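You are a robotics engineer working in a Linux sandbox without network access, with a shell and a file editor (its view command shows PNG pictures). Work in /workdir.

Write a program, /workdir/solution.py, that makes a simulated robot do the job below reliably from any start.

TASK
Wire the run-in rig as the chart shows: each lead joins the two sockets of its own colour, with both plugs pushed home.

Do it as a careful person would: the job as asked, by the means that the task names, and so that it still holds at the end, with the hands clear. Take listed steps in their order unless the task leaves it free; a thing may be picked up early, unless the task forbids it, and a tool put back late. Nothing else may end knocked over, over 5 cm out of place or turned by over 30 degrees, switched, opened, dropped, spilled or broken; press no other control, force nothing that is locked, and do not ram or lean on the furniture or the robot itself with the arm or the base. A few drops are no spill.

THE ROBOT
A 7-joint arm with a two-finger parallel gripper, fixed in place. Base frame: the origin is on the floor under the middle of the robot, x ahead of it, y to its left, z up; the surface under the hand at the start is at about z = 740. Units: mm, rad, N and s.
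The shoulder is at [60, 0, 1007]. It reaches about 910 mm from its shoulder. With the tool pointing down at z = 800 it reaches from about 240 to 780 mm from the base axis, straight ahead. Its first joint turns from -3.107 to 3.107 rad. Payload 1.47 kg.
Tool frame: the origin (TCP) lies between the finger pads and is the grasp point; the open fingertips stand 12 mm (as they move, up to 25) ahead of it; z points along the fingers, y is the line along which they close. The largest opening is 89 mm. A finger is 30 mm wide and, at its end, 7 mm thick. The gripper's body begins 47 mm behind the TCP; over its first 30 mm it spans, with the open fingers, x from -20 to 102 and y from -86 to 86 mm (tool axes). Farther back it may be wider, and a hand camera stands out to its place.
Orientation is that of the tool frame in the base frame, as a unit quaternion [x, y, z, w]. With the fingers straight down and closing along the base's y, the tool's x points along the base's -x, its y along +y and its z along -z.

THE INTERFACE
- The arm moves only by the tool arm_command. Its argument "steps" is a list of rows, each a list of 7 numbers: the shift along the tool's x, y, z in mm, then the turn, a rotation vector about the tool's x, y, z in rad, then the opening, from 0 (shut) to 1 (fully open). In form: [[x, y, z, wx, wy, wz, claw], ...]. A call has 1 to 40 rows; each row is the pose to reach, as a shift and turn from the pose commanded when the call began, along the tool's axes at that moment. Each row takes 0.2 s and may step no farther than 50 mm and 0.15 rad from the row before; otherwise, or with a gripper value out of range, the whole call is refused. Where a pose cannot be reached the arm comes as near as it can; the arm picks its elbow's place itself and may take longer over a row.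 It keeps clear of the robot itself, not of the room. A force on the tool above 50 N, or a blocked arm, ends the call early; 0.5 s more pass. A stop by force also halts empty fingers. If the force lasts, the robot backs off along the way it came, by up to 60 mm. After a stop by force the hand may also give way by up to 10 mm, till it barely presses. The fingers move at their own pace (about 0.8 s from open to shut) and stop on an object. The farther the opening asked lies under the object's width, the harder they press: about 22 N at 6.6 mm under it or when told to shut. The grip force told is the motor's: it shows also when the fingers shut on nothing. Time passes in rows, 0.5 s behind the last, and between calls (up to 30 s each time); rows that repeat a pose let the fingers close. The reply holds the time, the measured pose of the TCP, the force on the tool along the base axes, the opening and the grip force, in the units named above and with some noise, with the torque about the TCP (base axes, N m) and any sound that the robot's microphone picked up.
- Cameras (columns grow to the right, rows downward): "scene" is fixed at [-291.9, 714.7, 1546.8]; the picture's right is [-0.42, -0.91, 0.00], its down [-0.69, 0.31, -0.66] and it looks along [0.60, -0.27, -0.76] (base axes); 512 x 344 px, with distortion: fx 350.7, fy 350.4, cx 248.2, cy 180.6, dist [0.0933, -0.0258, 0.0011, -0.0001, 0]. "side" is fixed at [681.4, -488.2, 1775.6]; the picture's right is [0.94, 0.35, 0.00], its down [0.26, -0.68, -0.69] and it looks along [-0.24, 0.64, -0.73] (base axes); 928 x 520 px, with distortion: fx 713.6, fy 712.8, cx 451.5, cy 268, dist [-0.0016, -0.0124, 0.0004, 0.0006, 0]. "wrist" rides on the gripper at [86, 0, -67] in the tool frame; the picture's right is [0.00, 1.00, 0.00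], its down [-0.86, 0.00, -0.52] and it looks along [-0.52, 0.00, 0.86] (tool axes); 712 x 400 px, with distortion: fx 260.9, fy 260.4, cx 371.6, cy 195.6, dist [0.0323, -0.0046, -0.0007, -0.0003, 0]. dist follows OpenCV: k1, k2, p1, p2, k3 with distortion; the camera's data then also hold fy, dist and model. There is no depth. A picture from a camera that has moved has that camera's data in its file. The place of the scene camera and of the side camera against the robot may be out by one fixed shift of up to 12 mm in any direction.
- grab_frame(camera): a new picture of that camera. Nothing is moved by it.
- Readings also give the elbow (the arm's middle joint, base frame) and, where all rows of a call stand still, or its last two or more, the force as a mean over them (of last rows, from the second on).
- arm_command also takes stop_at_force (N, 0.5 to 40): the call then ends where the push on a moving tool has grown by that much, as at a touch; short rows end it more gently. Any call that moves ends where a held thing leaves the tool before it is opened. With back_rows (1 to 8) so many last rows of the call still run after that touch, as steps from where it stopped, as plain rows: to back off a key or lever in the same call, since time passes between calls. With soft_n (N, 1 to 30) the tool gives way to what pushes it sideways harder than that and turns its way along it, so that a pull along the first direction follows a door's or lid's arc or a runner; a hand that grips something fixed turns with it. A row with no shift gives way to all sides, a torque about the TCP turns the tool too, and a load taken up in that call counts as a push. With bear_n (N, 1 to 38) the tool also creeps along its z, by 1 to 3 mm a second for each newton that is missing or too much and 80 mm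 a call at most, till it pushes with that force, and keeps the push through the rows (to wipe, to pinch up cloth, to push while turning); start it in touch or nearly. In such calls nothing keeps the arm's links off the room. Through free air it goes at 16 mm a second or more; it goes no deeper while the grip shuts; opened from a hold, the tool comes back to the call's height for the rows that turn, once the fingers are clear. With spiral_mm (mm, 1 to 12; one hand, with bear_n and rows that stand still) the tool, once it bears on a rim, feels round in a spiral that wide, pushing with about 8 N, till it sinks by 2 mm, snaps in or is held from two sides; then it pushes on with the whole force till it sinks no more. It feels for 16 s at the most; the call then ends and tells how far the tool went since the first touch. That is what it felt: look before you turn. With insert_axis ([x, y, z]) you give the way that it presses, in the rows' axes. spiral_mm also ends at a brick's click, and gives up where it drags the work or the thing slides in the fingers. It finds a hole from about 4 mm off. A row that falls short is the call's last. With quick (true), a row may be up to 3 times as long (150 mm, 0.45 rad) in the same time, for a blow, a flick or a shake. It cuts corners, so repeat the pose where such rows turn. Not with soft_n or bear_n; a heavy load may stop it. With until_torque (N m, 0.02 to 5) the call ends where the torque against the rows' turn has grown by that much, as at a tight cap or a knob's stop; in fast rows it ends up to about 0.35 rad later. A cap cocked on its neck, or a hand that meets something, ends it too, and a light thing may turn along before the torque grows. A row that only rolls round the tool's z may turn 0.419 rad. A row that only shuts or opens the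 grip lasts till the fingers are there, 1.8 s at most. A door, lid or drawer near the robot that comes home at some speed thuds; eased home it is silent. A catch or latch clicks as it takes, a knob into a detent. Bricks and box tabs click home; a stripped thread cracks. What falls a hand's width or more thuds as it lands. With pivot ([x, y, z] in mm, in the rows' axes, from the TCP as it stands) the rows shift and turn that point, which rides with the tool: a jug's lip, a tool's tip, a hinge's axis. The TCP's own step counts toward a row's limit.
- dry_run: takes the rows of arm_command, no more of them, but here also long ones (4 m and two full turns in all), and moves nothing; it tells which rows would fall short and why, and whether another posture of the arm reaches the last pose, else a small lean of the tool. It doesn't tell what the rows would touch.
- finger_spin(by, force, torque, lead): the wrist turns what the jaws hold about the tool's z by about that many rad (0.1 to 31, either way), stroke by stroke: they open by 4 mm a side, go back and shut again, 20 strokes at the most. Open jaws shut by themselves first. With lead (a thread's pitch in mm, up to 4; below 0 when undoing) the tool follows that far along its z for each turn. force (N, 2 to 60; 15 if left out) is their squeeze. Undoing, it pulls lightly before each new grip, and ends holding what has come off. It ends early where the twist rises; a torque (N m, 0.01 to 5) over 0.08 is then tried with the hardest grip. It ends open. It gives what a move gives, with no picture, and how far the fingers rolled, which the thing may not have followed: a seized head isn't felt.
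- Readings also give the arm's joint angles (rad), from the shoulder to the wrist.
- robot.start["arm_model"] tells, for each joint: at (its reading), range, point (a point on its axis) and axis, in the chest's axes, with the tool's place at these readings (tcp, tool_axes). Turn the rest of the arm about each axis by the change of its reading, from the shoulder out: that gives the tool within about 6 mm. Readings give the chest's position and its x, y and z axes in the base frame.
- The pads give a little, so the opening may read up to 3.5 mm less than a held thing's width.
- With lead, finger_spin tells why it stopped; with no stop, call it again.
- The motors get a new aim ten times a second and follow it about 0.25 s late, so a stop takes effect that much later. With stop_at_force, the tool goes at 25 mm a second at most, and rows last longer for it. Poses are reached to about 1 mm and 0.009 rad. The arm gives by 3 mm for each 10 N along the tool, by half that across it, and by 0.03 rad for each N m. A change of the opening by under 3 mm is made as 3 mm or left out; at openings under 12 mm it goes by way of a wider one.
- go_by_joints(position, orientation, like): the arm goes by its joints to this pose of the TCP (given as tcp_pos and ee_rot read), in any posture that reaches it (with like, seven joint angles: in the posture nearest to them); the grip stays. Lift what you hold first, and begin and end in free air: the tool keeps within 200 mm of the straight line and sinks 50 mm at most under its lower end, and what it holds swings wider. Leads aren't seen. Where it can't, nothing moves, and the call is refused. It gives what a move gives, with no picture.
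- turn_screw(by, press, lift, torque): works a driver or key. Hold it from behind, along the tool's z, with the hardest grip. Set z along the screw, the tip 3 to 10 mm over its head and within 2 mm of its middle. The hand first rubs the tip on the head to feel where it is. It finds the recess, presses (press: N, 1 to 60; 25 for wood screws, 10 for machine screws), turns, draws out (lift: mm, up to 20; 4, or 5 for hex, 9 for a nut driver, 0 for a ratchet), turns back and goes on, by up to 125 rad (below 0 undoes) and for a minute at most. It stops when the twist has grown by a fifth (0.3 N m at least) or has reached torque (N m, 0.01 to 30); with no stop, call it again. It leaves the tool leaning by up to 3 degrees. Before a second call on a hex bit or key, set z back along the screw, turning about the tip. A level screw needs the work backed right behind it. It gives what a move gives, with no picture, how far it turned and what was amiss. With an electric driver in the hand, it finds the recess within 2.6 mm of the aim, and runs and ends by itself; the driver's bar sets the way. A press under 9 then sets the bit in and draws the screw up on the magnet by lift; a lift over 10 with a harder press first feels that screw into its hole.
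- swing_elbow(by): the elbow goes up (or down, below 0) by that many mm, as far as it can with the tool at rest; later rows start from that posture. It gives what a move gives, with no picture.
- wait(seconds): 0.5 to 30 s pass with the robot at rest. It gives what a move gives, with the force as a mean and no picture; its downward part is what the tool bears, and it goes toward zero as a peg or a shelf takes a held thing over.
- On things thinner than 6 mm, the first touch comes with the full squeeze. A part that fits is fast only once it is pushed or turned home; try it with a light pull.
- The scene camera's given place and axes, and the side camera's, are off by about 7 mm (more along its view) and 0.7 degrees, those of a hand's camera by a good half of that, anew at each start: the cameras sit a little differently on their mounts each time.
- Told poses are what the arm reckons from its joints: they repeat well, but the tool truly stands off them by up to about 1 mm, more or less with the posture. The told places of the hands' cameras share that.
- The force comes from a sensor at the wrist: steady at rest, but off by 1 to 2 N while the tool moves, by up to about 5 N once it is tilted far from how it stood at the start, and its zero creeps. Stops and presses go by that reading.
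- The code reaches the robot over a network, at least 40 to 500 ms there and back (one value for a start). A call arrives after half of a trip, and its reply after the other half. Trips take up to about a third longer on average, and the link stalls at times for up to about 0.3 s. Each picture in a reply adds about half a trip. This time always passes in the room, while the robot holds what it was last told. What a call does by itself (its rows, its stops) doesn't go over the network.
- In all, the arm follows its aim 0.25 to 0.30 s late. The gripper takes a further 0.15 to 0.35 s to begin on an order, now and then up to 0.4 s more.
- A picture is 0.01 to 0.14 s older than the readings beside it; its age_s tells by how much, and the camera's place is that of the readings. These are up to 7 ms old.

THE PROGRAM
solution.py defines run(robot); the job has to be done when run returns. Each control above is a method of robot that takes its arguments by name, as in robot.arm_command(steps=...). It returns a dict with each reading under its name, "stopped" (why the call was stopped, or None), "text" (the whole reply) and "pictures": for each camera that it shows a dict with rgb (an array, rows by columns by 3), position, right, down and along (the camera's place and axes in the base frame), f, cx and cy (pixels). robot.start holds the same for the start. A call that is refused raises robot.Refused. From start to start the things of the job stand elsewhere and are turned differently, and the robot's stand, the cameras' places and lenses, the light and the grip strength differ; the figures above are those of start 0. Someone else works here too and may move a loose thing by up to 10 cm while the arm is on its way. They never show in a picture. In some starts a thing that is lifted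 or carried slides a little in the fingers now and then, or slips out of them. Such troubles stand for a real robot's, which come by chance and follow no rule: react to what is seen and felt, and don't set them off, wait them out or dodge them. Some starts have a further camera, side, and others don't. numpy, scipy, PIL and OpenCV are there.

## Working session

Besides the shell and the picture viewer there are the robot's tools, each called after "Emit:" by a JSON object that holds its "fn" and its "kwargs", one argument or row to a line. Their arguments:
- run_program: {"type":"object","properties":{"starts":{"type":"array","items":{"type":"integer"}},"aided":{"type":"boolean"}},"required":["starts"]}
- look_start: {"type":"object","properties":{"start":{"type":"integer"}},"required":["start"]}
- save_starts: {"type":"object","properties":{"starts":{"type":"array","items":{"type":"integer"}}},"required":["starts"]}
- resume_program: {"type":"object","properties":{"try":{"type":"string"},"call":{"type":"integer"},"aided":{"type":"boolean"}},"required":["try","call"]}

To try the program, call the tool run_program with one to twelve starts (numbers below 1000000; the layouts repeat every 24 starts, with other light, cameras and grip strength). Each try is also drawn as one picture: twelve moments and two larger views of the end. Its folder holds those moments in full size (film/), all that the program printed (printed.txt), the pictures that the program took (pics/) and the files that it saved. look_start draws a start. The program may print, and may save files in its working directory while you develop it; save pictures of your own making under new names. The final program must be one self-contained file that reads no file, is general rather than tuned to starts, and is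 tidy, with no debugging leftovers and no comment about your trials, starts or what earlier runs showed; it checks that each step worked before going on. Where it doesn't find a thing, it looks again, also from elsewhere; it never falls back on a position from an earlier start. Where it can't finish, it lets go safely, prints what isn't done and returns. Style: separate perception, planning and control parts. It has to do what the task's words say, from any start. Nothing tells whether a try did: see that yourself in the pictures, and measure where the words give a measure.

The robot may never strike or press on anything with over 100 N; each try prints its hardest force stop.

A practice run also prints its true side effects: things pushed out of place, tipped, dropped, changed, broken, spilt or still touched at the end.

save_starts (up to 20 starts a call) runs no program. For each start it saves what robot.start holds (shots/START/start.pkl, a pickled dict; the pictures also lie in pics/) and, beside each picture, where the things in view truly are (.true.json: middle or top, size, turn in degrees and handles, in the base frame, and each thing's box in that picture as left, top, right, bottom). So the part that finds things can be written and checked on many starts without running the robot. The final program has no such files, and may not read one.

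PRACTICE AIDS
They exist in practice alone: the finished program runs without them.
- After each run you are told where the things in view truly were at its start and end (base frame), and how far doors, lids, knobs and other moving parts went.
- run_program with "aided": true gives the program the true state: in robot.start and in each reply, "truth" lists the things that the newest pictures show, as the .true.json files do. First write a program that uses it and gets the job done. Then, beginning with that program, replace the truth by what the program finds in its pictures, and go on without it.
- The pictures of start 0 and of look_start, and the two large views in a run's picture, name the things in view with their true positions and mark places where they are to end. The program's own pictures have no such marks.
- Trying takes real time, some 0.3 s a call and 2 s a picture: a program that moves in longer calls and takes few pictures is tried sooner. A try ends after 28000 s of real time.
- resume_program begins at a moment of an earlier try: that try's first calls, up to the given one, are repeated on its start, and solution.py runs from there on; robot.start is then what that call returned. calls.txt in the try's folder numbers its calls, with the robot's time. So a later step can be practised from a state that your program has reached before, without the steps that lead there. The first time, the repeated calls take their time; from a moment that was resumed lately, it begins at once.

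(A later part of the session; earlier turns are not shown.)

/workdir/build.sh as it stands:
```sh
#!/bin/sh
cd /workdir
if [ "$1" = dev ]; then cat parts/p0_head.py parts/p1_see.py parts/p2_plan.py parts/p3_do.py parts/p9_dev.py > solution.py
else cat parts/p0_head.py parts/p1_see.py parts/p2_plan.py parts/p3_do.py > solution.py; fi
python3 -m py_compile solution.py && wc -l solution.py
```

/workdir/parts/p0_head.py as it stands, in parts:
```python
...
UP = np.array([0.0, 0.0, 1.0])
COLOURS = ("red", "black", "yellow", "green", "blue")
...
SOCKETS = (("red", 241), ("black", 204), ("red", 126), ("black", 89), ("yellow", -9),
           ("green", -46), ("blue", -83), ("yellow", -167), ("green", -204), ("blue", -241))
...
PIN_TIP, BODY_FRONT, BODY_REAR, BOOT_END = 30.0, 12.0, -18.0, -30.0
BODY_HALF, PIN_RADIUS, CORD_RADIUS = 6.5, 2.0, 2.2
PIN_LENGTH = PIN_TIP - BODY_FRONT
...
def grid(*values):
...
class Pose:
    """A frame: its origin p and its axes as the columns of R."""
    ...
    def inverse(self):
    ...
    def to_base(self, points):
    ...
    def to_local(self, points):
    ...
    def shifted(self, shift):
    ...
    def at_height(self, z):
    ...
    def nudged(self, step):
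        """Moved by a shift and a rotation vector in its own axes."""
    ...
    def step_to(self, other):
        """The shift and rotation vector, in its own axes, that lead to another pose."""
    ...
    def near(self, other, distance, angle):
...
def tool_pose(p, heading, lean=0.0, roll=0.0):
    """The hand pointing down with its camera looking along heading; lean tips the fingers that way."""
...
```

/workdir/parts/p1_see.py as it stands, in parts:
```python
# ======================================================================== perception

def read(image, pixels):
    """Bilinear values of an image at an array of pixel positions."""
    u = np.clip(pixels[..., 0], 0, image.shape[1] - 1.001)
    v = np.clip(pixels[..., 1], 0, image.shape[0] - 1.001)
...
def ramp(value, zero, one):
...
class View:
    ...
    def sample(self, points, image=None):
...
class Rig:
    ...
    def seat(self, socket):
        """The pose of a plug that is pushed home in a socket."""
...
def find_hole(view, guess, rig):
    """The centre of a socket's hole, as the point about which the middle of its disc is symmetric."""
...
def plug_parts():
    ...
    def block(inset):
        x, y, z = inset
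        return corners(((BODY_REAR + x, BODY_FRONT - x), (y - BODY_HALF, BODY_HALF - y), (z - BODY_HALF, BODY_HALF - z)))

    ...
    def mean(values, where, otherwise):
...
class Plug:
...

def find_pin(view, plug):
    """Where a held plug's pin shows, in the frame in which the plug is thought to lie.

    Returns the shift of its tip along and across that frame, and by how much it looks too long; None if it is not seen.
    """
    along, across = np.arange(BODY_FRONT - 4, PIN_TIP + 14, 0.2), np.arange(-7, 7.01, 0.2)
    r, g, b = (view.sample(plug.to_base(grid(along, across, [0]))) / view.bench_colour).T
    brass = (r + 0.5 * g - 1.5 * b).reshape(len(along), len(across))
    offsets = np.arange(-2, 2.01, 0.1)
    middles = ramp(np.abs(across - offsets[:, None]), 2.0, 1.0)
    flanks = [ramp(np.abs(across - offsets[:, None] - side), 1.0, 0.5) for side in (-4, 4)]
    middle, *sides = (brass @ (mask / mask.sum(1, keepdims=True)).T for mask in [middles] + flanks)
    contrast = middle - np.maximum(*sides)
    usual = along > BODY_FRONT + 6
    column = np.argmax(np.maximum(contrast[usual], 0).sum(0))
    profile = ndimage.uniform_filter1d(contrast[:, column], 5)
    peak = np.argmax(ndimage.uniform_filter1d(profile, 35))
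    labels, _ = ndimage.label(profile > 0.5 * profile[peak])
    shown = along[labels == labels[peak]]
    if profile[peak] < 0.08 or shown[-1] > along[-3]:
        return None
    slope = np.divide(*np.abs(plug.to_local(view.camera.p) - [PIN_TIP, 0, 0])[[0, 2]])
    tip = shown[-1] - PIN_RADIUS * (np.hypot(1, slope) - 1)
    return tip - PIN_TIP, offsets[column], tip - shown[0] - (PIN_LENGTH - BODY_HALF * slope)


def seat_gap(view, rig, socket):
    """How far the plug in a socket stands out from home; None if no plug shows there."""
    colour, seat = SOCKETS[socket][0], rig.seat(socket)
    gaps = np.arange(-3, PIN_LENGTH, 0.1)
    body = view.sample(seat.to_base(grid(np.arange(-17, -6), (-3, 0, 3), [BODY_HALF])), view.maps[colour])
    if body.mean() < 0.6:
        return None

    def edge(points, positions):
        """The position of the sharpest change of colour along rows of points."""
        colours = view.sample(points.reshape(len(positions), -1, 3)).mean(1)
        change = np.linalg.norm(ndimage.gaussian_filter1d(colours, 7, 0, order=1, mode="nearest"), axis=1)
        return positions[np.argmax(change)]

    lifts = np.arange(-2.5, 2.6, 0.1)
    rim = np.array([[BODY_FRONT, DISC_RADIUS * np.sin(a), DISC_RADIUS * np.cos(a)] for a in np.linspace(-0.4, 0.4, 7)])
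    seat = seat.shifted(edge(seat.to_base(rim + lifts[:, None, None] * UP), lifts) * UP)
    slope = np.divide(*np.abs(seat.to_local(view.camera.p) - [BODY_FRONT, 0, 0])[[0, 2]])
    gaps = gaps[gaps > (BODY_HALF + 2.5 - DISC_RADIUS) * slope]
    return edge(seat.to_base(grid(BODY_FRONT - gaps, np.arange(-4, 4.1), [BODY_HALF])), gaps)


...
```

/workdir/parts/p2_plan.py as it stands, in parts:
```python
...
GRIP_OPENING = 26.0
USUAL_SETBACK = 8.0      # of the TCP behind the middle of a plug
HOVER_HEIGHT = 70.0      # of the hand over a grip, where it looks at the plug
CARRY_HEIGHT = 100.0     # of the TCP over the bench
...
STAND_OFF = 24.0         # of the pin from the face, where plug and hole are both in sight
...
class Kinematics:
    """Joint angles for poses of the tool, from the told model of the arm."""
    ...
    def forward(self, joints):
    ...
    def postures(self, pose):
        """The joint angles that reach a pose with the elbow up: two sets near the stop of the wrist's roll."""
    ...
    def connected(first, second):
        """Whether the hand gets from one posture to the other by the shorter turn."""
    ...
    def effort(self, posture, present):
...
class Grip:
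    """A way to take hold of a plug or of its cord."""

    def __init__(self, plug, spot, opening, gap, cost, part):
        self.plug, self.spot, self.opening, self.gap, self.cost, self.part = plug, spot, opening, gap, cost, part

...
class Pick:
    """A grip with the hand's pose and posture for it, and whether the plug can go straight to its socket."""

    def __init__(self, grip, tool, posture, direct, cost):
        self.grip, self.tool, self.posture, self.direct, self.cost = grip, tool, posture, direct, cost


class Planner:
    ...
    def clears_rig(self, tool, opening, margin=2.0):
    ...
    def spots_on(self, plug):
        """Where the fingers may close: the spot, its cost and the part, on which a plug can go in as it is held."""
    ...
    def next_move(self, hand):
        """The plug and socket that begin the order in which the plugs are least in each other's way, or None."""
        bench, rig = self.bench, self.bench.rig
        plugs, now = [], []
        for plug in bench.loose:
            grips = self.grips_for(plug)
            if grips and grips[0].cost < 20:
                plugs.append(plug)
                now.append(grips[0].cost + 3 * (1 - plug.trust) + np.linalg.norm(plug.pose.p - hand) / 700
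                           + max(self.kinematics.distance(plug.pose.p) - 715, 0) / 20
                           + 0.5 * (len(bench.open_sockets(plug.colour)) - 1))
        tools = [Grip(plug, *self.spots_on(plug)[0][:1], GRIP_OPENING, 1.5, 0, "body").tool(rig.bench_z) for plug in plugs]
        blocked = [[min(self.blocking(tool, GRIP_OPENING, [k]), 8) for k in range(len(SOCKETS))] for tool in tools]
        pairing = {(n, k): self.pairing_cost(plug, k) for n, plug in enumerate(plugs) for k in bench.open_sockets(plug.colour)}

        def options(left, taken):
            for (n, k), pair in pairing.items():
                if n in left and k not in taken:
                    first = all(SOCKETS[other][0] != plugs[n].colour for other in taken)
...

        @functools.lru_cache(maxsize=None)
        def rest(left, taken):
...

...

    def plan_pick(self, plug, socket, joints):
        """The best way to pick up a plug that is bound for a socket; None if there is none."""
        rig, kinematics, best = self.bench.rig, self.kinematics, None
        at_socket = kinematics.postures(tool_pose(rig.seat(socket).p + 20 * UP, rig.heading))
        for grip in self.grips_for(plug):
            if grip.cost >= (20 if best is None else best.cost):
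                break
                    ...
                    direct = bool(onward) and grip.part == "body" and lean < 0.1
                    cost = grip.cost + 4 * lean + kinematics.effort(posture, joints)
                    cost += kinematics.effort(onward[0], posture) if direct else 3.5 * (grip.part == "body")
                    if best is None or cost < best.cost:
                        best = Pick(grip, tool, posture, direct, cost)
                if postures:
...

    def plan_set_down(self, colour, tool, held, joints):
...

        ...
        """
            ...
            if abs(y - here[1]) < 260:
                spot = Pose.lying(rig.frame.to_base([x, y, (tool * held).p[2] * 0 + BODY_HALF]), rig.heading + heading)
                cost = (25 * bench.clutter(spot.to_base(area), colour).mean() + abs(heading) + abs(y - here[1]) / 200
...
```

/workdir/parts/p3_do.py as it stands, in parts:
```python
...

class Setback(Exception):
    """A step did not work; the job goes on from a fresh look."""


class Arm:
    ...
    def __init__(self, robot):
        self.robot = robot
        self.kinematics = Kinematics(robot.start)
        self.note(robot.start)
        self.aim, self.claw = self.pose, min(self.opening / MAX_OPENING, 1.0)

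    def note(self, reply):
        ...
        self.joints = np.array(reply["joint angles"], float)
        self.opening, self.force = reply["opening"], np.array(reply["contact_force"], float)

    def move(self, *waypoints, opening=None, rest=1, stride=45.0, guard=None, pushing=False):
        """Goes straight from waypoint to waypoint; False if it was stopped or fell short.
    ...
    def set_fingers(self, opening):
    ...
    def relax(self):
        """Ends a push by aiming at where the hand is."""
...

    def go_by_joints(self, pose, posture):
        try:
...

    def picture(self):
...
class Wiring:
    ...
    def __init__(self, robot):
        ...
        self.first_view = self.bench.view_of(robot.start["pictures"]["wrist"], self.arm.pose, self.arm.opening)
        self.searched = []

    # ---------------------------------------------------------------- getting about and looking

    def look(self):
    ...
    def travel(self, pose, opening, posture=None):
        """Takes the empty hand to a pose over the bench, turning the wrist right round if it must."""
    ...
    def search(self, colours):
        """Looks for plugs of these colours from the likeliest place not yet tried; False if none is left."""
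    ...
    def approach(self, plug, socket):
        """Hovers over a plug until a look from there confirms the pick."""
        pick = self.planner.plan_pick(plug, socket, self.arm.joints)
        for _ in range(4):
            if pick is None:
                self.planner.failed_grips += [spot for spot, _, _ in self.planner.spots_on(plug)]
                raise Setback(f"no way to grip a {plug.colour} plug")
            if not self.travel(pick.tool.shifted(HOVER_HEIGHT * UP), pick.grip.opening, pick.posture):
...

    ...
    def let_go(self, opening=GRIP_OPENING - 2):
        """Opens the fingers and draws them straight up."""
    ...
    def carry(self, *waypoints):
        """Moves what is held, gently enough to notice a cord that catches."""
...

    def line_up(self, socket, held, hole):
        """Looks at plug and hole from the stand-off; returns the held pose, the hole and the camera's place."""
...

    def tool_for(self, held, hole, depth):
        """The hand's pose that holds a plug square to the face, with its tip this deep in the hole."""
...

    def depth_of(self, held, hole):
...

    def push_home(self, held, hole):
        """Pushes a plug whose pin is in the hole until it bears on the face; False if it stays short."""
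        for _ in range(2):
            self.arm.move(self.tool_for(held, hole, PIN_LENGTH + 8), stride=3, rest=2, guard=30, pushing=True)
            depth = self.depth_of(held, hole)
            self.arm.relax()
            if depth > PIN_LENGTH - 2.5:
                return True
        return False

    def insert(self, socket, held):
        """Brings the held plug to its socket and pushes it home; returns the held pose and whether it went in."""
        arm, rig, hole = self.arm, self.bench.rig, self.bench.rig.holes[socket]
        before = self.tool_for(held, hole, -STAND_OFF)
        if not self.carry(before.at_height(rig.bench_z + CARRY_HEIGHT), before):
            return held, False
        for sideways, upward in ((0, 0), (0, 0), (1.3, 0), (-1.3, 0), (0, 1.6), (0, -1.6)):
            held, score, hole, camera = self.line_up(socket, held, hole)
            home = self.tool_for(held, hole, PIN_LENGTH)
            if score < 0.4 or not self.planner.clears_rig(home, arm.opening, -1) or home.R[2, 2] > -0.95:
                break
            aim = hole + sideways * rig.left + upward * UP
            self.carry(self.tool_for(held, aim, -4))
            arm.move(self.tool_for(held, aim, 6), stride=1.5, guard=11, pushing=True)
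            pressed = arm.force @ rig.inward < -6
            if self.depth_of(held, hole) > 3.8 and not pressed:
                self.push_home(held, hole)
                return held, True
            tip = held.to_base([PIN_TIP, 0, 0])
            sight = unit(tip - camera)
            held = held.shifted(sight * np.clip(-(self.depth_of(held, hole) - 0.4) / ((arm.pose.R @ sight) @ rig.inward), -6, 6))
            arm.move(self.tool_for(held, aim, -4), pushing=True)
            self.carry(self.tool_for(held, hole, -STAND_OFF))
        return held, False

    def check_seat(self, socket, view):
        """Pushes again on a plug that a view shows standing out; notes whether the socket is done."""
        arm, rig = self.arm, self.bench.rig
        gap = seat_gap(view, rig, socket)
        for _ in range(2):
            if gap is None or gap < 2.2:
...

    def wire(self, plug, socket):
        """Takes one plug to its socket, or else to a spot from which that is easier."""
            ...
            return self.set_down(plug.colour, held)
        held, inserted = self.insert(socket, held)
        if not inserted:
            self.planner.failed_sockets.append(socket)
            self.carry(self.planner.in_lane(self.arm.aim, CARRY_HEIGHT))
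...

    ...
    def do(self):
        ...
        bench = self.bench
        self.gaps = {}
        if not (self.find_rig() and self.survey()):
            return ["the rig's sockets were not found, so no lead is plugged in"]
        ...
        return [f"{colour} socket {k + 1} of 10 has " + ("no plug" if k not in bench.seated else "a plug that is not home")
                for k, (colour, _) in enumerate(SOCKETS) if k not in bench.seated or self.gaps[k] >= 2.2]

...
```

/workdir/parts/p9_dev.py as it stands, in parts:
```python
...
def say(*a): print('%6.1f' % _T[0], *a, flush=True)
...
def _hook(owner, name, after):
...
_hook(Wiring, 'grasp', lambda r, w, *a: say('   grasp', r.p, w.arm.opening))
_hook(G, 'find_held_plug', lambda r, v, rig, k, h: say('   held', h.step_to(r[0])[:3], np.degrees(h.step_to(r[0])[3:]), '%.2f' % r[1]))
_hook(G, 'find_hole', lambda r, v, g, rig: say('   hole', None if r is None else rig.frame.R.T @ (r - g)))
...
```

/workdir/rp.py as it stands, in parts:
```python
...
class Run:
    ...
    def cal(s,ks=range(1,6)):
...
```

```bash
cd /workdir && python3 - <<'EOF'
import re
p=open('parts/p1_see.py').read()

# pin and seat readings without their steady bias
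old=p[p.index('def find_pin(view, plug):'):p.index('def seat_gap(')]
new='''def shows_body(view, colour, plug):
    """Whether the top of a plug's body shows where a plug of this colour is thought to be."""
    top = plug.to_base(grid(np.arange(-15, -4), (-3, 0, 3), [BODY_HALF]))
    return view.sample(top, view.maps[colour]).mean() > 0.55


def find_pin(view, plug):
    """Where a held plug's pin shows, in the frame in which the plug is thought to lie.

    Returns the shift of its tip along and across that frame, and by how much it looks too long; None if it is not seen.
    """
    along, across = np.arange(BODY_FRONT - 4, PIN_TIP + 14, 0.2), np.arange(-7, 7.01, 0.2)
    r, g, b = (view.sample(plug.to_base(grid(along, across, [0]))) / view.bench_colour).T
    brass = (r + 0.5 * g - 1.5 * b).reshape(len(along), len(across))
    offsets = np.arange(-2, 2.01, 0.1)
    middles = ramp(np.abs(across - offsets[:, None]), 2.0, 1.0)
    flanks = [ramp(np.abs(across - offsets[:, None] - side), 1.0, 0.5) for side in (-4, 4)]
    middle, *sides = (brass @ (mask / mask.sum(1, keepdims=True)).T for mask in [middles] + flanks)
    contrast = middle - np.maximum(*sides)
    usual = along > BODY_FRONT + 6
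    column = np.argmax(np.maximum(contrast[usual], 0).sum(0))
    profile = ndimage.uniform_filter1d(contrast[:, column], 5)
    peak = np.argmax(ndimage.uniform_filter1d(profile, 35))
    labels, _ = ndimage.label(profile > 0.5 * profile[peak])
    shown = along[labels == labels[peak]]
    if profile[peak] < 0.08 or shown[-1] > along[-3]:
        return None
    slope = np.divide(*np.abs(plug.to_local(view.camera.p) - [PIN_TIP, 0, 0])[[0, 2]])
    tip = shown[-1] - PIN_RADIUS * (np.hypot(1, slope) - 1) - BLUR_GROWTH
    return tip - PIN_TIP, offsets[column], tip - shown[0] - BLUR_GROWTH - (PIN_LENGTH - BODY_HALF * slope)


'''
p=p.replace(old,new)
p=p.replace('''    body = view.sample(seat.to_base(grid(np.arange(-17, -6), (-3, 0, 3), [BODY_HALF])), view.maps[colour])
    if body.mean() < 0.6:
        return None
''','''    if not shows_body(view, colour, seat):
        return None
''')
p=p.replace("return edge(seat.to_base(grid(BODY_FRONT - gaps, np.arange(-4, 4.1), [BODY_HALF])), gaps)","return edge(seat.to_base(grid(BODY_FRONT - gaps, np.arange(-4, 4.1), [BODY_HALF])), gaps) - HOME_GAP")
p=p.replace('''# ======================================================================== perception
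''','''# ======================================================================== perception

BLUR_GROWTH = 0.7        # by so much each end of the bright pin reaches too far in a picture
HOME_GAP = 1.8           # the gap that the body's rounded edge leaves at a plug that is home
''')
open('parts/p1_see.py','w').write(p.rstrip()+'\n\n\n')

p=open('parts/p2_plan.py').read().lstrip('\n')
p=p.replace("(tool * held).p[2] * 0 + BODY_HALF","BODY_HALF")
p=p.replace("tools = [Grip(plug, *self.spots_on(plug)[0][:1], GRIP_OPENING, 1.5, 0, \"body\").tool(rig.bench_z) for plug in plugs]",
"tools = [Grip(plug, self.spots_on(plug)[0][0]).tool(rig.bench_z) for plug in plugs]")
p=p.replace("def __init__(self, plug, spot, opening, gap, cost, part):","def __init__(self, plug, spot, opening=GRIP_OPENING, gap=1.5, cost=0.0, part=\"body\"):")
p=p.replace('''    def plan_pick(self, plug, socket, joints):
        """The best way to pick up a plug that is bound for a socket; None if there is none."""''','''    def plan_pick(self, plug, socket, joints, loyalty=0.0):
        """The best way to pick up a plug that is bound for a socket; None if there is none.

        loyalty is the cost of a pick over which the hand does not yet hover.
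        """''')
p=p.replace('''        at_socket = kinematics.postures(tool_pose(rig.seat(socket).p + 20 * UP, rig.heading))
''','''        at_socket = kinematics.postures(tool_pose(rig.seat(socket).p + 20 * UP, rig.heading))
        below = kinematics.forward(joints).shifted(-HOVER_HEIGHT * UP)
''')
p=p.replace('''                    cost = grip.cost + 4 * lean + kinematics.effort(posture, joints)
''','''                    ready = kinematics.connected(joints, posture) and below.near(tool, 25, 0.3)
                    cost = grip.cost + 4 * lean + kinematics.effort(posture, joints) + loyalty * (not ready)
''')
p=p.replace("best = Pick(grip, tool, posture, direct, cost)","best = Pick(grip, tool, posture, direct, ready, cost)")
p=p.replace('''    """A grip with the hand's pose and posture for it, and whether the plug can go straight to its socket."""

    def __init__(self, grip, tool, posture, direct, cost):
        self.grip, self.tool, self.posture, self.direct, self.cost = grip, tool, posture, direct, cost
''','''    """A grip with the hand's pose and posture for it.

    direct: the plug can go straight to its socket; ready: the hand already hovers over the grip.
    """

    def __init__(self, grip, tool, posture, direct, ready, cost):
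        self.grip, self.tool, self.posture, self.direct, self.ready, self.cost = grip, tool, posture, direct, ready, cost
''')
p=p.replace("if grip.cost >= (20 if best is None else best.cost):","if grip.cost >= min(20, np.inf if best is None else best.cost):")
open('parts/p2_plan.py','w').write(p.rstrip()+'\n\n\n')

p=open('parts/p3_do.py').read().lstrip('\n')
p=p.replace('''        self.kinematics = Kinematics(robot.start)
        self.note(robot.start)
''','''        self.kinematics = Kinematics(robot.start)
        self.snaps = 0
        self.note(robot.start)
''')
p=p.replace('''np.array(reply["contact_force"], float)
''','''np.array(reply["contact_force"], float)
        self.snaps += any("snap" in str(value) for name, value in reply.items() if "sound" in name or "heard" in name)
''')
p=p.replace('''    def go_by_joints(self''','''    def feel_for_hole(self, direction):
        """Bears lightly in a direction and feels round in a spiral until the tip sinks."""
        self.note(self.robot.arm_command(steps=[[0.0] * 6 + [self.claw]] * 6, bear_n=10, spiral_mm=5,
                                         insert_axis=(self.aim.R.T @ direction).tolist()))
        self.aim = self.pose

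    def go_by_joints(self''')
p=p.replace('''        for _ in range(4):
            if pick is None:''','''        for loyalty in (0.5, 2, 6, 12):
            if pick is None:''')
p=p.replace('''            pick = self.planner.plan_pick(plug, socket, self.arm.joints)
            if (pick is not None and self.kinematics.connected(self.arm.joints, pick.posture)
                    and self.arm.pose.near(pick.tool.shifted(HOVER_HEIGHT * UP), 25, 0.3)):
                return pick
''','''            pick = self.planner.plan_pick(plug, socket, self.arm.joints, loyalty)
            if pick is not None and pick.ready:
                return pick
''')
old=p[p.index('    def line_up('):p.index('    def tool_for(')]
new='''    def line_up(self, socket, held, tolerance, rise_share):
        """Looks at pin and hole from the stand-off; returns the held pose and the hole, or None if the pin is amiss.

        A pin that shows farther ahead may also stand higher; rise_share is the share put down to that.
        """
        rig, view = self.bench.rig, self.look()
        plug = view.tool * held
        pin = find_pin(view, plug) if shows_body(view, SOCKETS[socket][0], plug) else None
        if pin is None or max(abs(pin[0]), abs(pin[2])) > tolerance:
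            return None
        held = self.slid_along_sight(held.nudged([pin[0], pin[1], 0, 0, 0, 0]), -rise_share * pin[0])
        hole = find_hole(view, rig.holes[socket], rig)
        return held, rig.holes[socket] if hole is None else hole

    def slid_along_sight(self, held, advance):
        """The held pose whose tip is so much farther ahead and yet shows at the same place in the picture."""
        sight = held.to_base([PIN_TIP, 0, 0]) - self.first_view.tool.to_local(self.first_view.camera.p)
        return held.shifted(advance * sight / (sight @ held.R[:, 0]))

'''
p=p.replace(old,new)
old=p[p.index('    def push_home('):p.index('    def wire(')]
new='''    def push_home(self, held, hole):
        """Pushes a plug whose pin is in the hole, harder if need be; True if it was heard to snap in."""
        snaps = self.arm.snaps
        for overtravel in (6.5, 11):
            self.arm.move(self.tool_for(held, hole, PIN_LENGTH + overtravel), stride=3, rest=2, guard=30, pushing=True)
            self.arm.relax()
            if self.arm.snaps > snaps:
                return True
        return False

    def enter(self, held, hole, feel):
        """Puts the pin a little way into the hole, with feel by a spiral; returns how deep it got."""
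        arm = self.arm
        self.carry(self.tool_for(held, hole, -4))
        if feel:
            arm.feel_for_hole(self.bench.rig.inward)
        else:
            arm.move(self.tool_for(held, hole, 7), stride=1.5, rest=2, pushing=True)
        return self.depth_of(held, hole)

    def insert(self, socket, held):
        """Brings the held plug to its socket and pushes it home; False if the pin did not get into the hole."""
        arm, rig, hole = self.arm, self.bench.rig, self.bench.rig.holes[socket]
        before = self.tool_for(held, hole, -STAND_OFF)
        if not self.carry(before.at_height(rig.bench_z + CARRY_HEIGHT), before):
            return False
        tolerance = 4 + 1.5 * self.planner.failed_sockets.count(socket)
        for rise_share, feel in ((0.6, False), (0, False), (0, True)):
            seen = self.line_up(socket, held, tolerance, rise_share)
            if seen is None:
                return False
            held, hole = seen
            if not self.planner.clears_rig(self.tool_for(held, hole, PIN_LENGTH), arm.opening, -1):
                return False
            depth = self.enter(held, hole, feel)
            if depth > (8 if feel else 4.5) or (depth > 3 and arm.force @ rig.inward > -8):
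                tip = (arm.pose * held).to_base([PIN_TIP, 0, 0])
                self.snapped[socket] = self.push_home(held, tip - depth * rig.inward if feel else hole)
                if self.depth_of(held, hole) > 10:
                    return True
            held = self.slid_along_sight(held, np.clip(0.4 - self.depth_of(held, hole), -6, 6))
            arm.move(self.tool_for(held, hole, -4), pushing=True)
            self.carry(self.tool_for(held, hole, -STAND_OFF))
        return False

    def check_seat(self, socket, view):
        """Pushes again on a plug that a view shows standing out; notes whether the socket has its plug."""
        arm, rig = self.arm, self.bench.rig
        gap = seat_gap(view, rig, socket)
        while gap is not None and gap > HOME_TOLERANCE and self.pushed_again.count(socket) < 3:
            self.pushed_again.append(socket)
            plug = rig.seat(socket).shifted(-gap * rig.inward)
            tool = tool_pose(plug.p - (USUAL_SETBACK + 1) * rig.inward + 20 * UP, rig.heading)
            if self.travel(tool.at_height(rig.bench_z + CARRY_HEIGHT + 15), GRIP_OPENING - 2) and arm.move(tool, guard=5):
                arm.set_fingers(0)
                self.push_home(arm.pose.inverse() * plug, rig.holes[socket])
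            self.let_go()
            gap = seat_gap(self.look(), rig, socket)
        if gap is None:
            self.bench.seated.discard(socket)
        else:
            self.bench.seated.add(socket)
        self.gaps[socket] = gap

'''
p=p.replace(old,new)
p=p.replace("self.snapped[socket] = self.push_home(","self.push_home(")
p=p.replace('''        held, inserted = self.insert(socket, held)
        if not inserted:
''','''        if not self.insert(socket, held):
''')
p=p.replace("        self.searched = []\n\n    # ---------------------------------------------------------------- getting","        self.searched, self.pushed_again, self.gaps = [], [], {}\n\n    # ---------------------------------------------------------------- getting")
p=p.replace("        self.gaps = {}\n        if not","        if not")
p=p.replace("self.gaps[k] >= 2.2","self.gaps[k] > HOME_TOLERANCE")
p=p.replace('''control

class Setback''','''control

HOME_TOLERANCE = 2.2     # a plug that shows farther out than this is pushed again


class Setback''')
open('parts/p3_do.py','w').write(p)

p=open('parts/p9_dev.py').read()
p=p.replace("_hook(G, 'find_held_plug', lambda r, v, rig, k, h: say('   held', h.step_to(r[0])[:3], np.degrees(h.step_to(r[0])[3:]), '%.2f' % r[1]))",
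"_hook(G, 'find_pin', lambda r, *a: say('   pin', r and np.array(r)))\n_hook(G, 'shows_body', lambda r, *a: r or say('   NO BODY'))\n_hook(Arm, 'feel_for_hole', lambda r, *a: say('   SPIRAL'))")
open('parts/p9_dev.py','w').write(p)
EOF
./build.sh dev; cat > t_body.py <<'EOF'
from rp import *
R=Run('007').cal(); b=R.b
txt=open(R.dir+'/printed.txt').read().splitlines()
k=0;sock=None;held=None
for l in txt:
    m=re.search(r'picture (\d+)',l)
    if m: k=int(m.group(1))
    m=re.search(r"MOVE \('(\w+)'.*, (\d)\)",l)
    if m: col,sock=m.group(1),int(m.group(2))
    m=re.search(r'grasp \[(.*)\]',l)
    if m: held=np.array(m.group(1).split(),float); first=True
    if ' held ' in l and first:
        first=False
        v=R.view(k,13); plug=v.tool*Pose(held,np.diag([-1.,1,-1]))
        top = plug.to_base(grid(np.arange(-15, -4), (-3, 0, 3), [BODY_HALF]))
        pin=find_pin(v,plug)
        print(k,col,{c:round(float(v.sample(top,v.maps[c]).mean()),2) for c in COLOURS},pin and np.array(pin))
    if ' gap ' in l:
        s=int(l.split()[2]); v=R.view(k,24); top=b.rig.seat(s).to_base(grid(np.arange(-15, -4), (-3, 0, 3), [BODY_HALF]))
        g=seat_gap(v,b.rig,s); print('     seat',k,s,round(float(v.sample(top,v.maps[SOCKETS[s][0]]).mean()),2),g and round(g,1))
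EOF
python3 t_body.py
```

```text
1461 solution.py
7 green {'red': 0.0, 'black': 0.0, 'yellow': 0.0, 'green': 0.93, 'blue': 0.0} [-0.48  0.2  -0.33]
     seat 8 8 1.0 0.1
10 black {'red': 0.0, 'black': 1.0, 'yellow': 0.0, 'green': 0.0, 'blue': 0.0} [ 0.95  0.2  -0.21]
     seat 14 3 1.0 -0.2
     seat 15 3 1.0 -0.2
     seat 16 3 1.0 -0.1
18 green {'red': 0.0, 'black': 0.0, 'yellow': 0.0, 'green': 0.82, 'blue': 0.0} [-1.28  0.4  -0.13]
     seat 19 5 1.0 0.1
21 yellow {'red': 0.0, 'black': 0.0, 'yellow': 0.7, 'green': 0.0, 'blue': 0.0} [0.12 0.3  0.47]
     seat 22 4 1.0 0.6
     seat 23 4 1.0 0.2
     seat 24 4 1.0 0.4
26 black {'red': 0.0, 'black': 1.0, 'yellow': 0.0, 'green': 0.0, 'blue': 0.0} [0.14 0.2  0.4 ]
34 red {'red': 0.82, 'black': 0.0, 'yellow': 0.0, 'green': 0.0, 'blue': 0.0} [0.72 0.4  0.69]
     seat 35 2 1.0 0.0
     seat 36 2 1.0 -0.3
     seat 37 2 1.0 0.0
39 yellow {'red': 0.0, 'black': 0.0, 'yellow': 0.72, 'green': 0.0, 'blue': 0.0} [0.31 0.4  0.49]
     seat 40 7 1.0 1.0
     seat 41 7 1.0 1.1
     seat 42 7 1.0 1.2
45 blue {'red': 0.0, 'black': 0.0, 'yellow': 0.0, 'green': 0.0, 'blue': 0.99} [0.16 0.4  0.16]
     seat 46 6 1.0 -0.4
     seat 47 6 1.0 -0.1
50 blue {'red': 0.0, 'black': 0.0, 'yellow': 0.0, 'green': 0.0, 'blue': 1.0} [ 0.75  0.1  -0.01]
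58 blue {'red': 0.0, 'black': 0.0, 'yellow': 0.0, 'green': 0.0, 'blue': 1.0} [ 1.92  0.4  -0.13]
     seat 63 9 1.0 0.1
70 red {'red': 0.9, 'black': 0.0, 'yellow': 0.0, 'green': 0.0, 'blue': 0.0} [0.11 0.3  0.92]
     seat 71 0 1.0 -0.3
     seat 72 0 1.0 0.0
     seat 73 0 1.0 -0.1
78 black {'red': 0.0, 'black': 1.0, 'yellow': 0.0, 'green': 0.0, 'blue': 0.01} [-0.65  0.2  -0.8 ]
82 black {'red': 0.0, 'black': 1.0, 'yellow': 0.0, 'green': 0.0, 'blue': 0.01} [-0.47  0.4  -0.16]
87 black {'red': 0.0, 'black': 1.0, 'yellow': 0.0, 'green': 0.0, 'blue': 0.0} [0.71 0.3  1.12]
94 black {'red': 0.0, 'black': 1.0, 'yellow': 0.0, 'green': 0.0, 'blue': 0.01} [0.91 0.4  0.9 ]
98 black {'red': 0.0, 'black': 1.0, 'yellow': 0.0, 'green': 0.0, 'blue': 0.0} [-0.29  0.4  -0.09]
106 black {'red': 0.0, 'black': 1.0, 'yellow': 0.0, 'green': 0.0, 'blue': 0.0} [1.53 0.2  0.63]
114 black {'red': 0.0, 'black': 1.0, 'yellow': 0.0, 'green': 0.0, 'blue': 0.0} [2.12 0.2  0.88]
121 black {'red': 0.0, 'black': 0.99, 'yellow': 0.0, 'green': 0.0, 'blue': 0.02} [-1.28  0.4  -1.13]
     seat 124 1 1.0 4.1
     seat 125 1 1.0 -0.2
     seat 126 1 1.0 -0.4
     seat 127 8 1.0 0.2
     seat 128 8 1.0 0.2
     seat 128 9 1.0 0.0
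     seat 129 9 1.0 0.0
     seat 129 7 1.0 1.1
     seat 130 7 1.0 1.4
     seat 131 7 1.0 0.9
     seat 132 4 1.0 0.9
     seat 133 4 1.0 0.3
     seat 134 4 1.0 -0.1
     seat 134 5 1.0 0.0
     seat 135 5 1.0 -0.1
     seat 136 5 1.0 -0.1
     seat 136 6 1.0 -0.5
     seat 137 6 1.0 -0.2
     seat 138 6 1.0 -0.3
     seat 139 2 1.0 0.0
     seat 140 2 1.0 0.1
     seat 141 2 1.0 -0.3
     seat 141 3 1.0 -0.5
     seat 142 3 1.0 -0.1
     seat 143 3 1.0 -0.2
     seat 144 0 1.0 -0.2
     seat 145 0 1.0 0.0
     seat 146 0 1.0 0.1
     seat 146 1 1.0 -0.7
     seat 147 1 1.0 0.0
     seat 148 1 1.0 -0.3
     seat 161 8 1.0 0.2
     seat 162 8 1.0 0.6
     seat 162 9 1.0 0.0
     seat 163 9 1.0 0.0
     seat 163 7 1.0 0.9
     seat 164 7 1.0 1.1
     seat 165 7 1.0 1.1
     seat 166 4 1.0 1.0
     seat 167 4 1.0 -0.1
     seat 168 4 1.0 1.1
     seat 168 5 1.0 -0.1
     seat 169 5 1.0 -0.1
     seat 170 5 1.0 0.4
     seat 170 6 1.0 0.0
     seat 171 6 1.0 -0.1
     seat 172 2 1.0 -0.2
     seat 173 2 1.0 -0.3
     seat 174 2 1.0 -0.2
     seat 174 3 1.0 -0.3
     seat 175 3 1.0 0.0
     seat 176 3 1.0 -0.3
     seat 177 0 1.0 -0.2
     seat 178 0 1.0 0.3
     seat 179 0 1.0 0.1
```

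```bash
cd /workdir && sed -i 's/view.maps\[colour\]).mean() > 0.55/view.maps[colour]).mean() > 0.35/' parts/p1_see.py && ./build.sh dev
```

```text
1461 solution.py
```

Emit:
{"fn": "run_program", "kwargs": {
  "starts": [1,4],
  "aided": true
}}

```text
start 1: the program ran to its end; ended at 588 s after 269 calls; force stops 0; side effects: none; picture: runs/008_start1/film.png
truly, at the start (base frame, mm): red lead middle [175.0, 447.0, 744.0]; red plug middle [116.0, 553.0, 746.0], turned 1.0 degrees; red plug middle [236.0, 531.0, 746.0], turned 2.0 degrees; black lead middle [206.0, 475.0, 743.0]; black plug middle [211.0, 588.0, 746.0], turned -34.0 degrees; black plug middle [306.0, 522.0, 746.0], turned -33.0 degrees; yellow lead middle [307.0, 411.0, 743.0]; yellow plug middle [368.0, 513.0, 746.0], turned -70.0 degrees; yellow plug middle [407.0, 403.0, 746.0], turned -70.0 degrees; green lead middle [308.0, 260.0, 742.0]; green plug middle [323.0, 371.0, 747.0], turned -39.0 degrees; green plug middle [413.0, 299.0, 746.0], turned -39.0 degrees; blue lead middle [579.0, 188.0, 743.0]; blue plug middle [658.0, 267.0, 746.0], turned -76.0 degrees; blue plug middle [686.0, 154.0, 746.0], turned -76.0 degrees
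truly, at the end (base frame, mm): red lead middle [257.0, 540.0, 771.0]; red plug middle [281.0, 649.0, 786.0], turned -45.0 degrees; red plug middle [362.0, 568.0, 786.0], turned -45.0 degrees; black lead middle [282.0, 516.0, 770.0]; black plug middle [307.0, 623.0, 786.0], turned -45.0 degrees; black plug middle [389.0, 542.0, 786.0], turned -45.0 degrees; yellow lead middle [463.0, 348.0, 766.0]; yellow plug middle [458.0, 473.0, 786.0], turned -45.0 degrees; yellow plug middle [570.0, 361.0, 786.0], turned -45.0 degrees; green lead middle [482.0, 332.0, 761.0]; green plug middle [484.0, 446.0, 786.0], turned -45.0 degrees; green plug middle [596.0, 334.0, 786.0], turned -45.0 degrees; blue lead middle [510.0, 295.0, 781.0]; blue plug middle [622.0, 308.0, 786.0], turned 135.0 degrees; blue plug middle [510.0, 420.0, 786.0], turned -45.0 degrees
-57.9 -216.2    6.9] h0 0.99 ; kept 0
Trying again: missed a blue plug
 499.2 MOVE ('blue', '[ -57.9 -216.2    6.9] h0', '0.99', 9)
 499.2    pick ('end', 'set 23', 26.0, 1.5, 'lean 0', 'STAGE', '5.5 5.5', '[0.5 0.6 0.  1.8 0.  0.7 2.9]')
 502.1    picture 50 call 224
 502.1    loose *blu [ -58.1 -216.1    6.8] h0 1.00 ; kept 0
 502.1    pick ('end', 'set 23', 26.0, 1.5, 'lean 0', 'STAGE', '5.9 5.9', '[0.5 0.6 0.  1.8 0.  0.7 2.9]')
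 506.9    STOP call 226 force [0.7, 0.2, 2.4] 26.4
 508.9    grasp [-19.7  -0.   26.9] 12.9
 513.2    set down [-129.7 -240.    33.4] h-180
 520.9    STOP call 230 force [0.0, 0.1, -0.2] 12.9
 524.0    picture 51 call 233
 524.0    loose *blu [-113.7 -246.2    6.8] h-34 0.99 ; kept 0
 524.0 MOVE ('blue', '[-113.7 -246.2    6.8] h-34', '0.99', 9)
 524.0    pick ('body', 'set 8', 26.0, 1.5, 'lean 0', 'direct', '0.2 0.5', '[ 1.1  0.7 -0.7  1.9  0.6  0.8  3. ]')
 527.2    picture 52 call 235
 527.2    loose *blu [-113.9 -246.5    6.8] h-34 0.99 ; kept 0
 527.2    pick ('body', 'set 8', 26.0, 1.5, 'lean 0', 'direct', '0.2 0.4', '[ 1.1  0.7 -0.7  1.9  0.6  0.8  3. ]')
 535.6    grasp [-8.9  0.  20.4] 13.2
 544.1    picture 53 call 241
 544.1    pin [ 0.2 -0.8  0.3]
 544.1    hole [-0.   0.1 -0.1]
 548.4    depth [ 1.  -0.3 -0.6] F [-16.2   3.8   6.8]
 548.4    depth [ 1.  -0.3 -0.6] F [-16.2   3.8   6.8]
 550.8    picture 54 call 246
 550.8    pin [1.  0.5 0.9]
 550.8    hole [-0.   0.4  0.1]
 555.0    depth [ 1.2 -0.4 -0.4] F [-16.    3.9   6.7]
 555.0    depth [ 1.2 -0.4 -0.4] F [-16.    3.9   6.7]
 557.5    picture 55 call 251
 557.5    pin [-0.6  0.2  0.4]
 557.5    hole [-0.   0.3  0. ]
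 563.0    STOP call 253 stopped in row 6: it sank and bears again, or is held from two sides; the commanded pose is now the measured one [-0.3, -1.3, -1.0] 12.9
 563.0    SPIRAL
 563.0    depth [11.   0.2  1. ] F [-1.1 -0.7 -1. ]
 565.0    SOUND heard 'snap'
 566.0    depth [16.5  0.1  0.5] F [-0.8 -0.1 -0.7]
 569.0    picture 56 call 258
 569.0    gap 9 -0.3
 569.0    loose  ; kept 0
 569.0 MOVE None
 571.3    picture 57 call 260
 571.3    gap 8 0.0
 571.3    gap 9 -0.1
 571.3    gap 7 -0.4
 573.5    picture 58 call 262
 573.5    gap 4 -0.6
 573.5    gap 5 -0.2
 573.5    gap 6 -0.6
 575.5    picture 59 call 264
 575.5    gap 2 -0.2
 575.5    gap 3 -0.1
 584.8    by joints [1.056, 0.487, 0.283, 1.484, -0.14, 1.189, -2.571]
 586.2    picture 60 call 268
 586.2    gap 0 -0.3
 586.2    gap 1 -0.6
All ten plugs are home.
 587.8 real 1378 pictures 60

start 4: the program ran to its end; ended at 659 s after 254 calls; force stops 0; side effects: none; picture: runs/008_start4/film.png
truly, at the start (base frame, mm): red lead middle [207.0, 352.0, 743.0]; red plug middle [255.0, 453.0, 746.0], turned -57.0 degrees; red plug middle [321.0, 352.0, 747.0], turned -60.0 degrees; black lead middle [349.0, 331.0, 743.0]; black plug middle [329.0, 441.0, 746.0], turned -21.0 degrees; black plug middle [438.0, 399.0, 746.0], turned -21.0 degrees; yellow lead middle [539.0, 183.0, 743.0]; yellow plug middle [548.0, 279.0, 746.0], turned -28.0 degrees; yellow plug middle [651.0, 225.0, 746.0], turned -28.0 degrees; green lead middle [541.0, 24.0, 743.0]; green plug middle [531.0, 136.0, 746.0], turned -26.0 degrees; green plug middle [635.0, 85.0, 746.0], turned -26.0 degrees; blue lead middle [743.0, 15.0, 743.0]; blue plug middle [809.0, 105.0, 746.0], turned -68.0 degrees; blue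 plug middle [853.0, -3.0, 746.0], turned -68.0 degrees
truly, at the end (base frame, mm): red lead middle [362.0, 361.0, 787.0]; red plug middle [387.0, 472.0, 786.0], turned -45.0 degrees; red plug middle [469.0, 391.0, 786.0], turned -45.0 degrees; black lead middle [384.0, 285.0, 757.0]; black plug middle [340.0, 371.0, 746.0], turned -20.0 degrees; black plug middle [495.0, 365.0, 786.0], turned -45.0 degrees; yellow lead middle [500.0, 172.0, 756.0]; yellow plug middle [564.0, 295.0, 786.0], turned -45.0 degrees; yellow plug middle [502.0, 125.0, 751.0], turned -65.0 degrees; green lead middle [580.0, 157.0, 765.0]; green plug middle [590.0, 269.0, 786.0], turned -45.0 degrees; green plug middle [702.0, 158.0, 786.0], turned -45.0 degrees; blue lead middle [621.0, 124.0, 757.0]; blue plug middle [728.0, 131.0, 786.0], turned -45.0 degrees; blue plug middle [639.0, 139.0, 755.0], turned -42.0 degrees
 STOP call 243 force [0.4, 0.8, 1.9] 24.4
 621.4    grasp [-8.1 -0.  22.9] 13.2
 630.9    picture 51 call 247
 630.9    pin [-9.8  0.  -5.8]
 633.8    set down [-188.1  -80.    29.4] h-180
 644.6    STOP call 250 force [-0.1, 0.0, 0.0] 12.7
 647.9    picture 52 call 253
 647.9    loose *yel [-175.8  -83.5    6.6] h-28 0.69 ; kept 2
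 647.9 MOVE ('blue', '[ -82.6 -170.1    8.1] h-10', '0.86', 6)
 647.9    pick ('body', 'set 8', 26.0, 5.3, 'lean 0', 'direct', '1.9 1.9', '[ 0.2  0.6 -0.   1.8 -0.   0.7  2.7]')
Traceback (most recent call last):
  File "solution.py", line 1455, in run
    _W[0] = Wiring(rec); undone = _W[0].do()
                                  ~~~~~~~~^^
  File "solution.py", line 1384, in do
    self.wire(*move)
    ~~~~~~~~~^^^^^^^
  File "solution.py", line 1341, in wire
    pick = self.approach(plug, socket)
  File "solution.py", line 1178, in approach
    view, expected = self.look(), plug
                     ~~~~~~~~~^^
  File "solution.py", line 1094, in look
    return self.bench.view_of(self.arm.picture(), self.arm.pose, self.arm.opening)
                              ~~~~~~~~~~~~~~~~^^
  File "solution.py", line 1076, in picture
    return self.robot.grab_frame(camera="wrist")["pictures"]["wrist"]
           ~~~~~~~~~~~~~~~~~~~~~^^^^^^^^^^^^^^^^
  File "solution.py", line 1411, in call
    if _T[0] - s.start['t'] > LIMIT: raise TimeoutError('watchdog')
                                     ^^^^^^^^^^^^^^^^^^^^^^^^^^^^^^
TimeoutError: watchdog
Traceback (most recent call last):
  File "solution.py", line 1455, in run
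    _W[0] = Wiring(rec); undone = _W[0].do()
                                  ~~~~~~~~^^
  File "solution.py", line 1384, in do
    self.wire(*move)
    ~~~~~~~~~^^^^^^^
  File "solution.py", line 1341, in wire
    pick = self.approach(plug, socket)
  File "solution.py", line 1178, in approach
    view, expected = self.look(), plug
                     ~~~~~~~~~^^
  File "solution.py", line 1094, in look
    return self.bench.view_of(self.arm.picture(), self.arm.pose, self.arm.opening)
                              ~~~~~~~~~~~~~~~~^^
  File "solution.py", line 1076, in picture
    return self.robot.grab_frame(camera="wrist")["pictures"]["wrist"]
           ~~~~~~~~~~~~~~~~~~~~~^^^^^^^^^^^^^^^^
  File "solution.py", line 1411, in call
    if _T[0] - s.start['t'] > LIMIT: raise TimeoutError('watchdog')
                                     ^^^^^^^^^^^^^^^^^^^^^^^^^^^^^^
TimeoutError: watchdog

 658.6 real 1536 pictures 52
```

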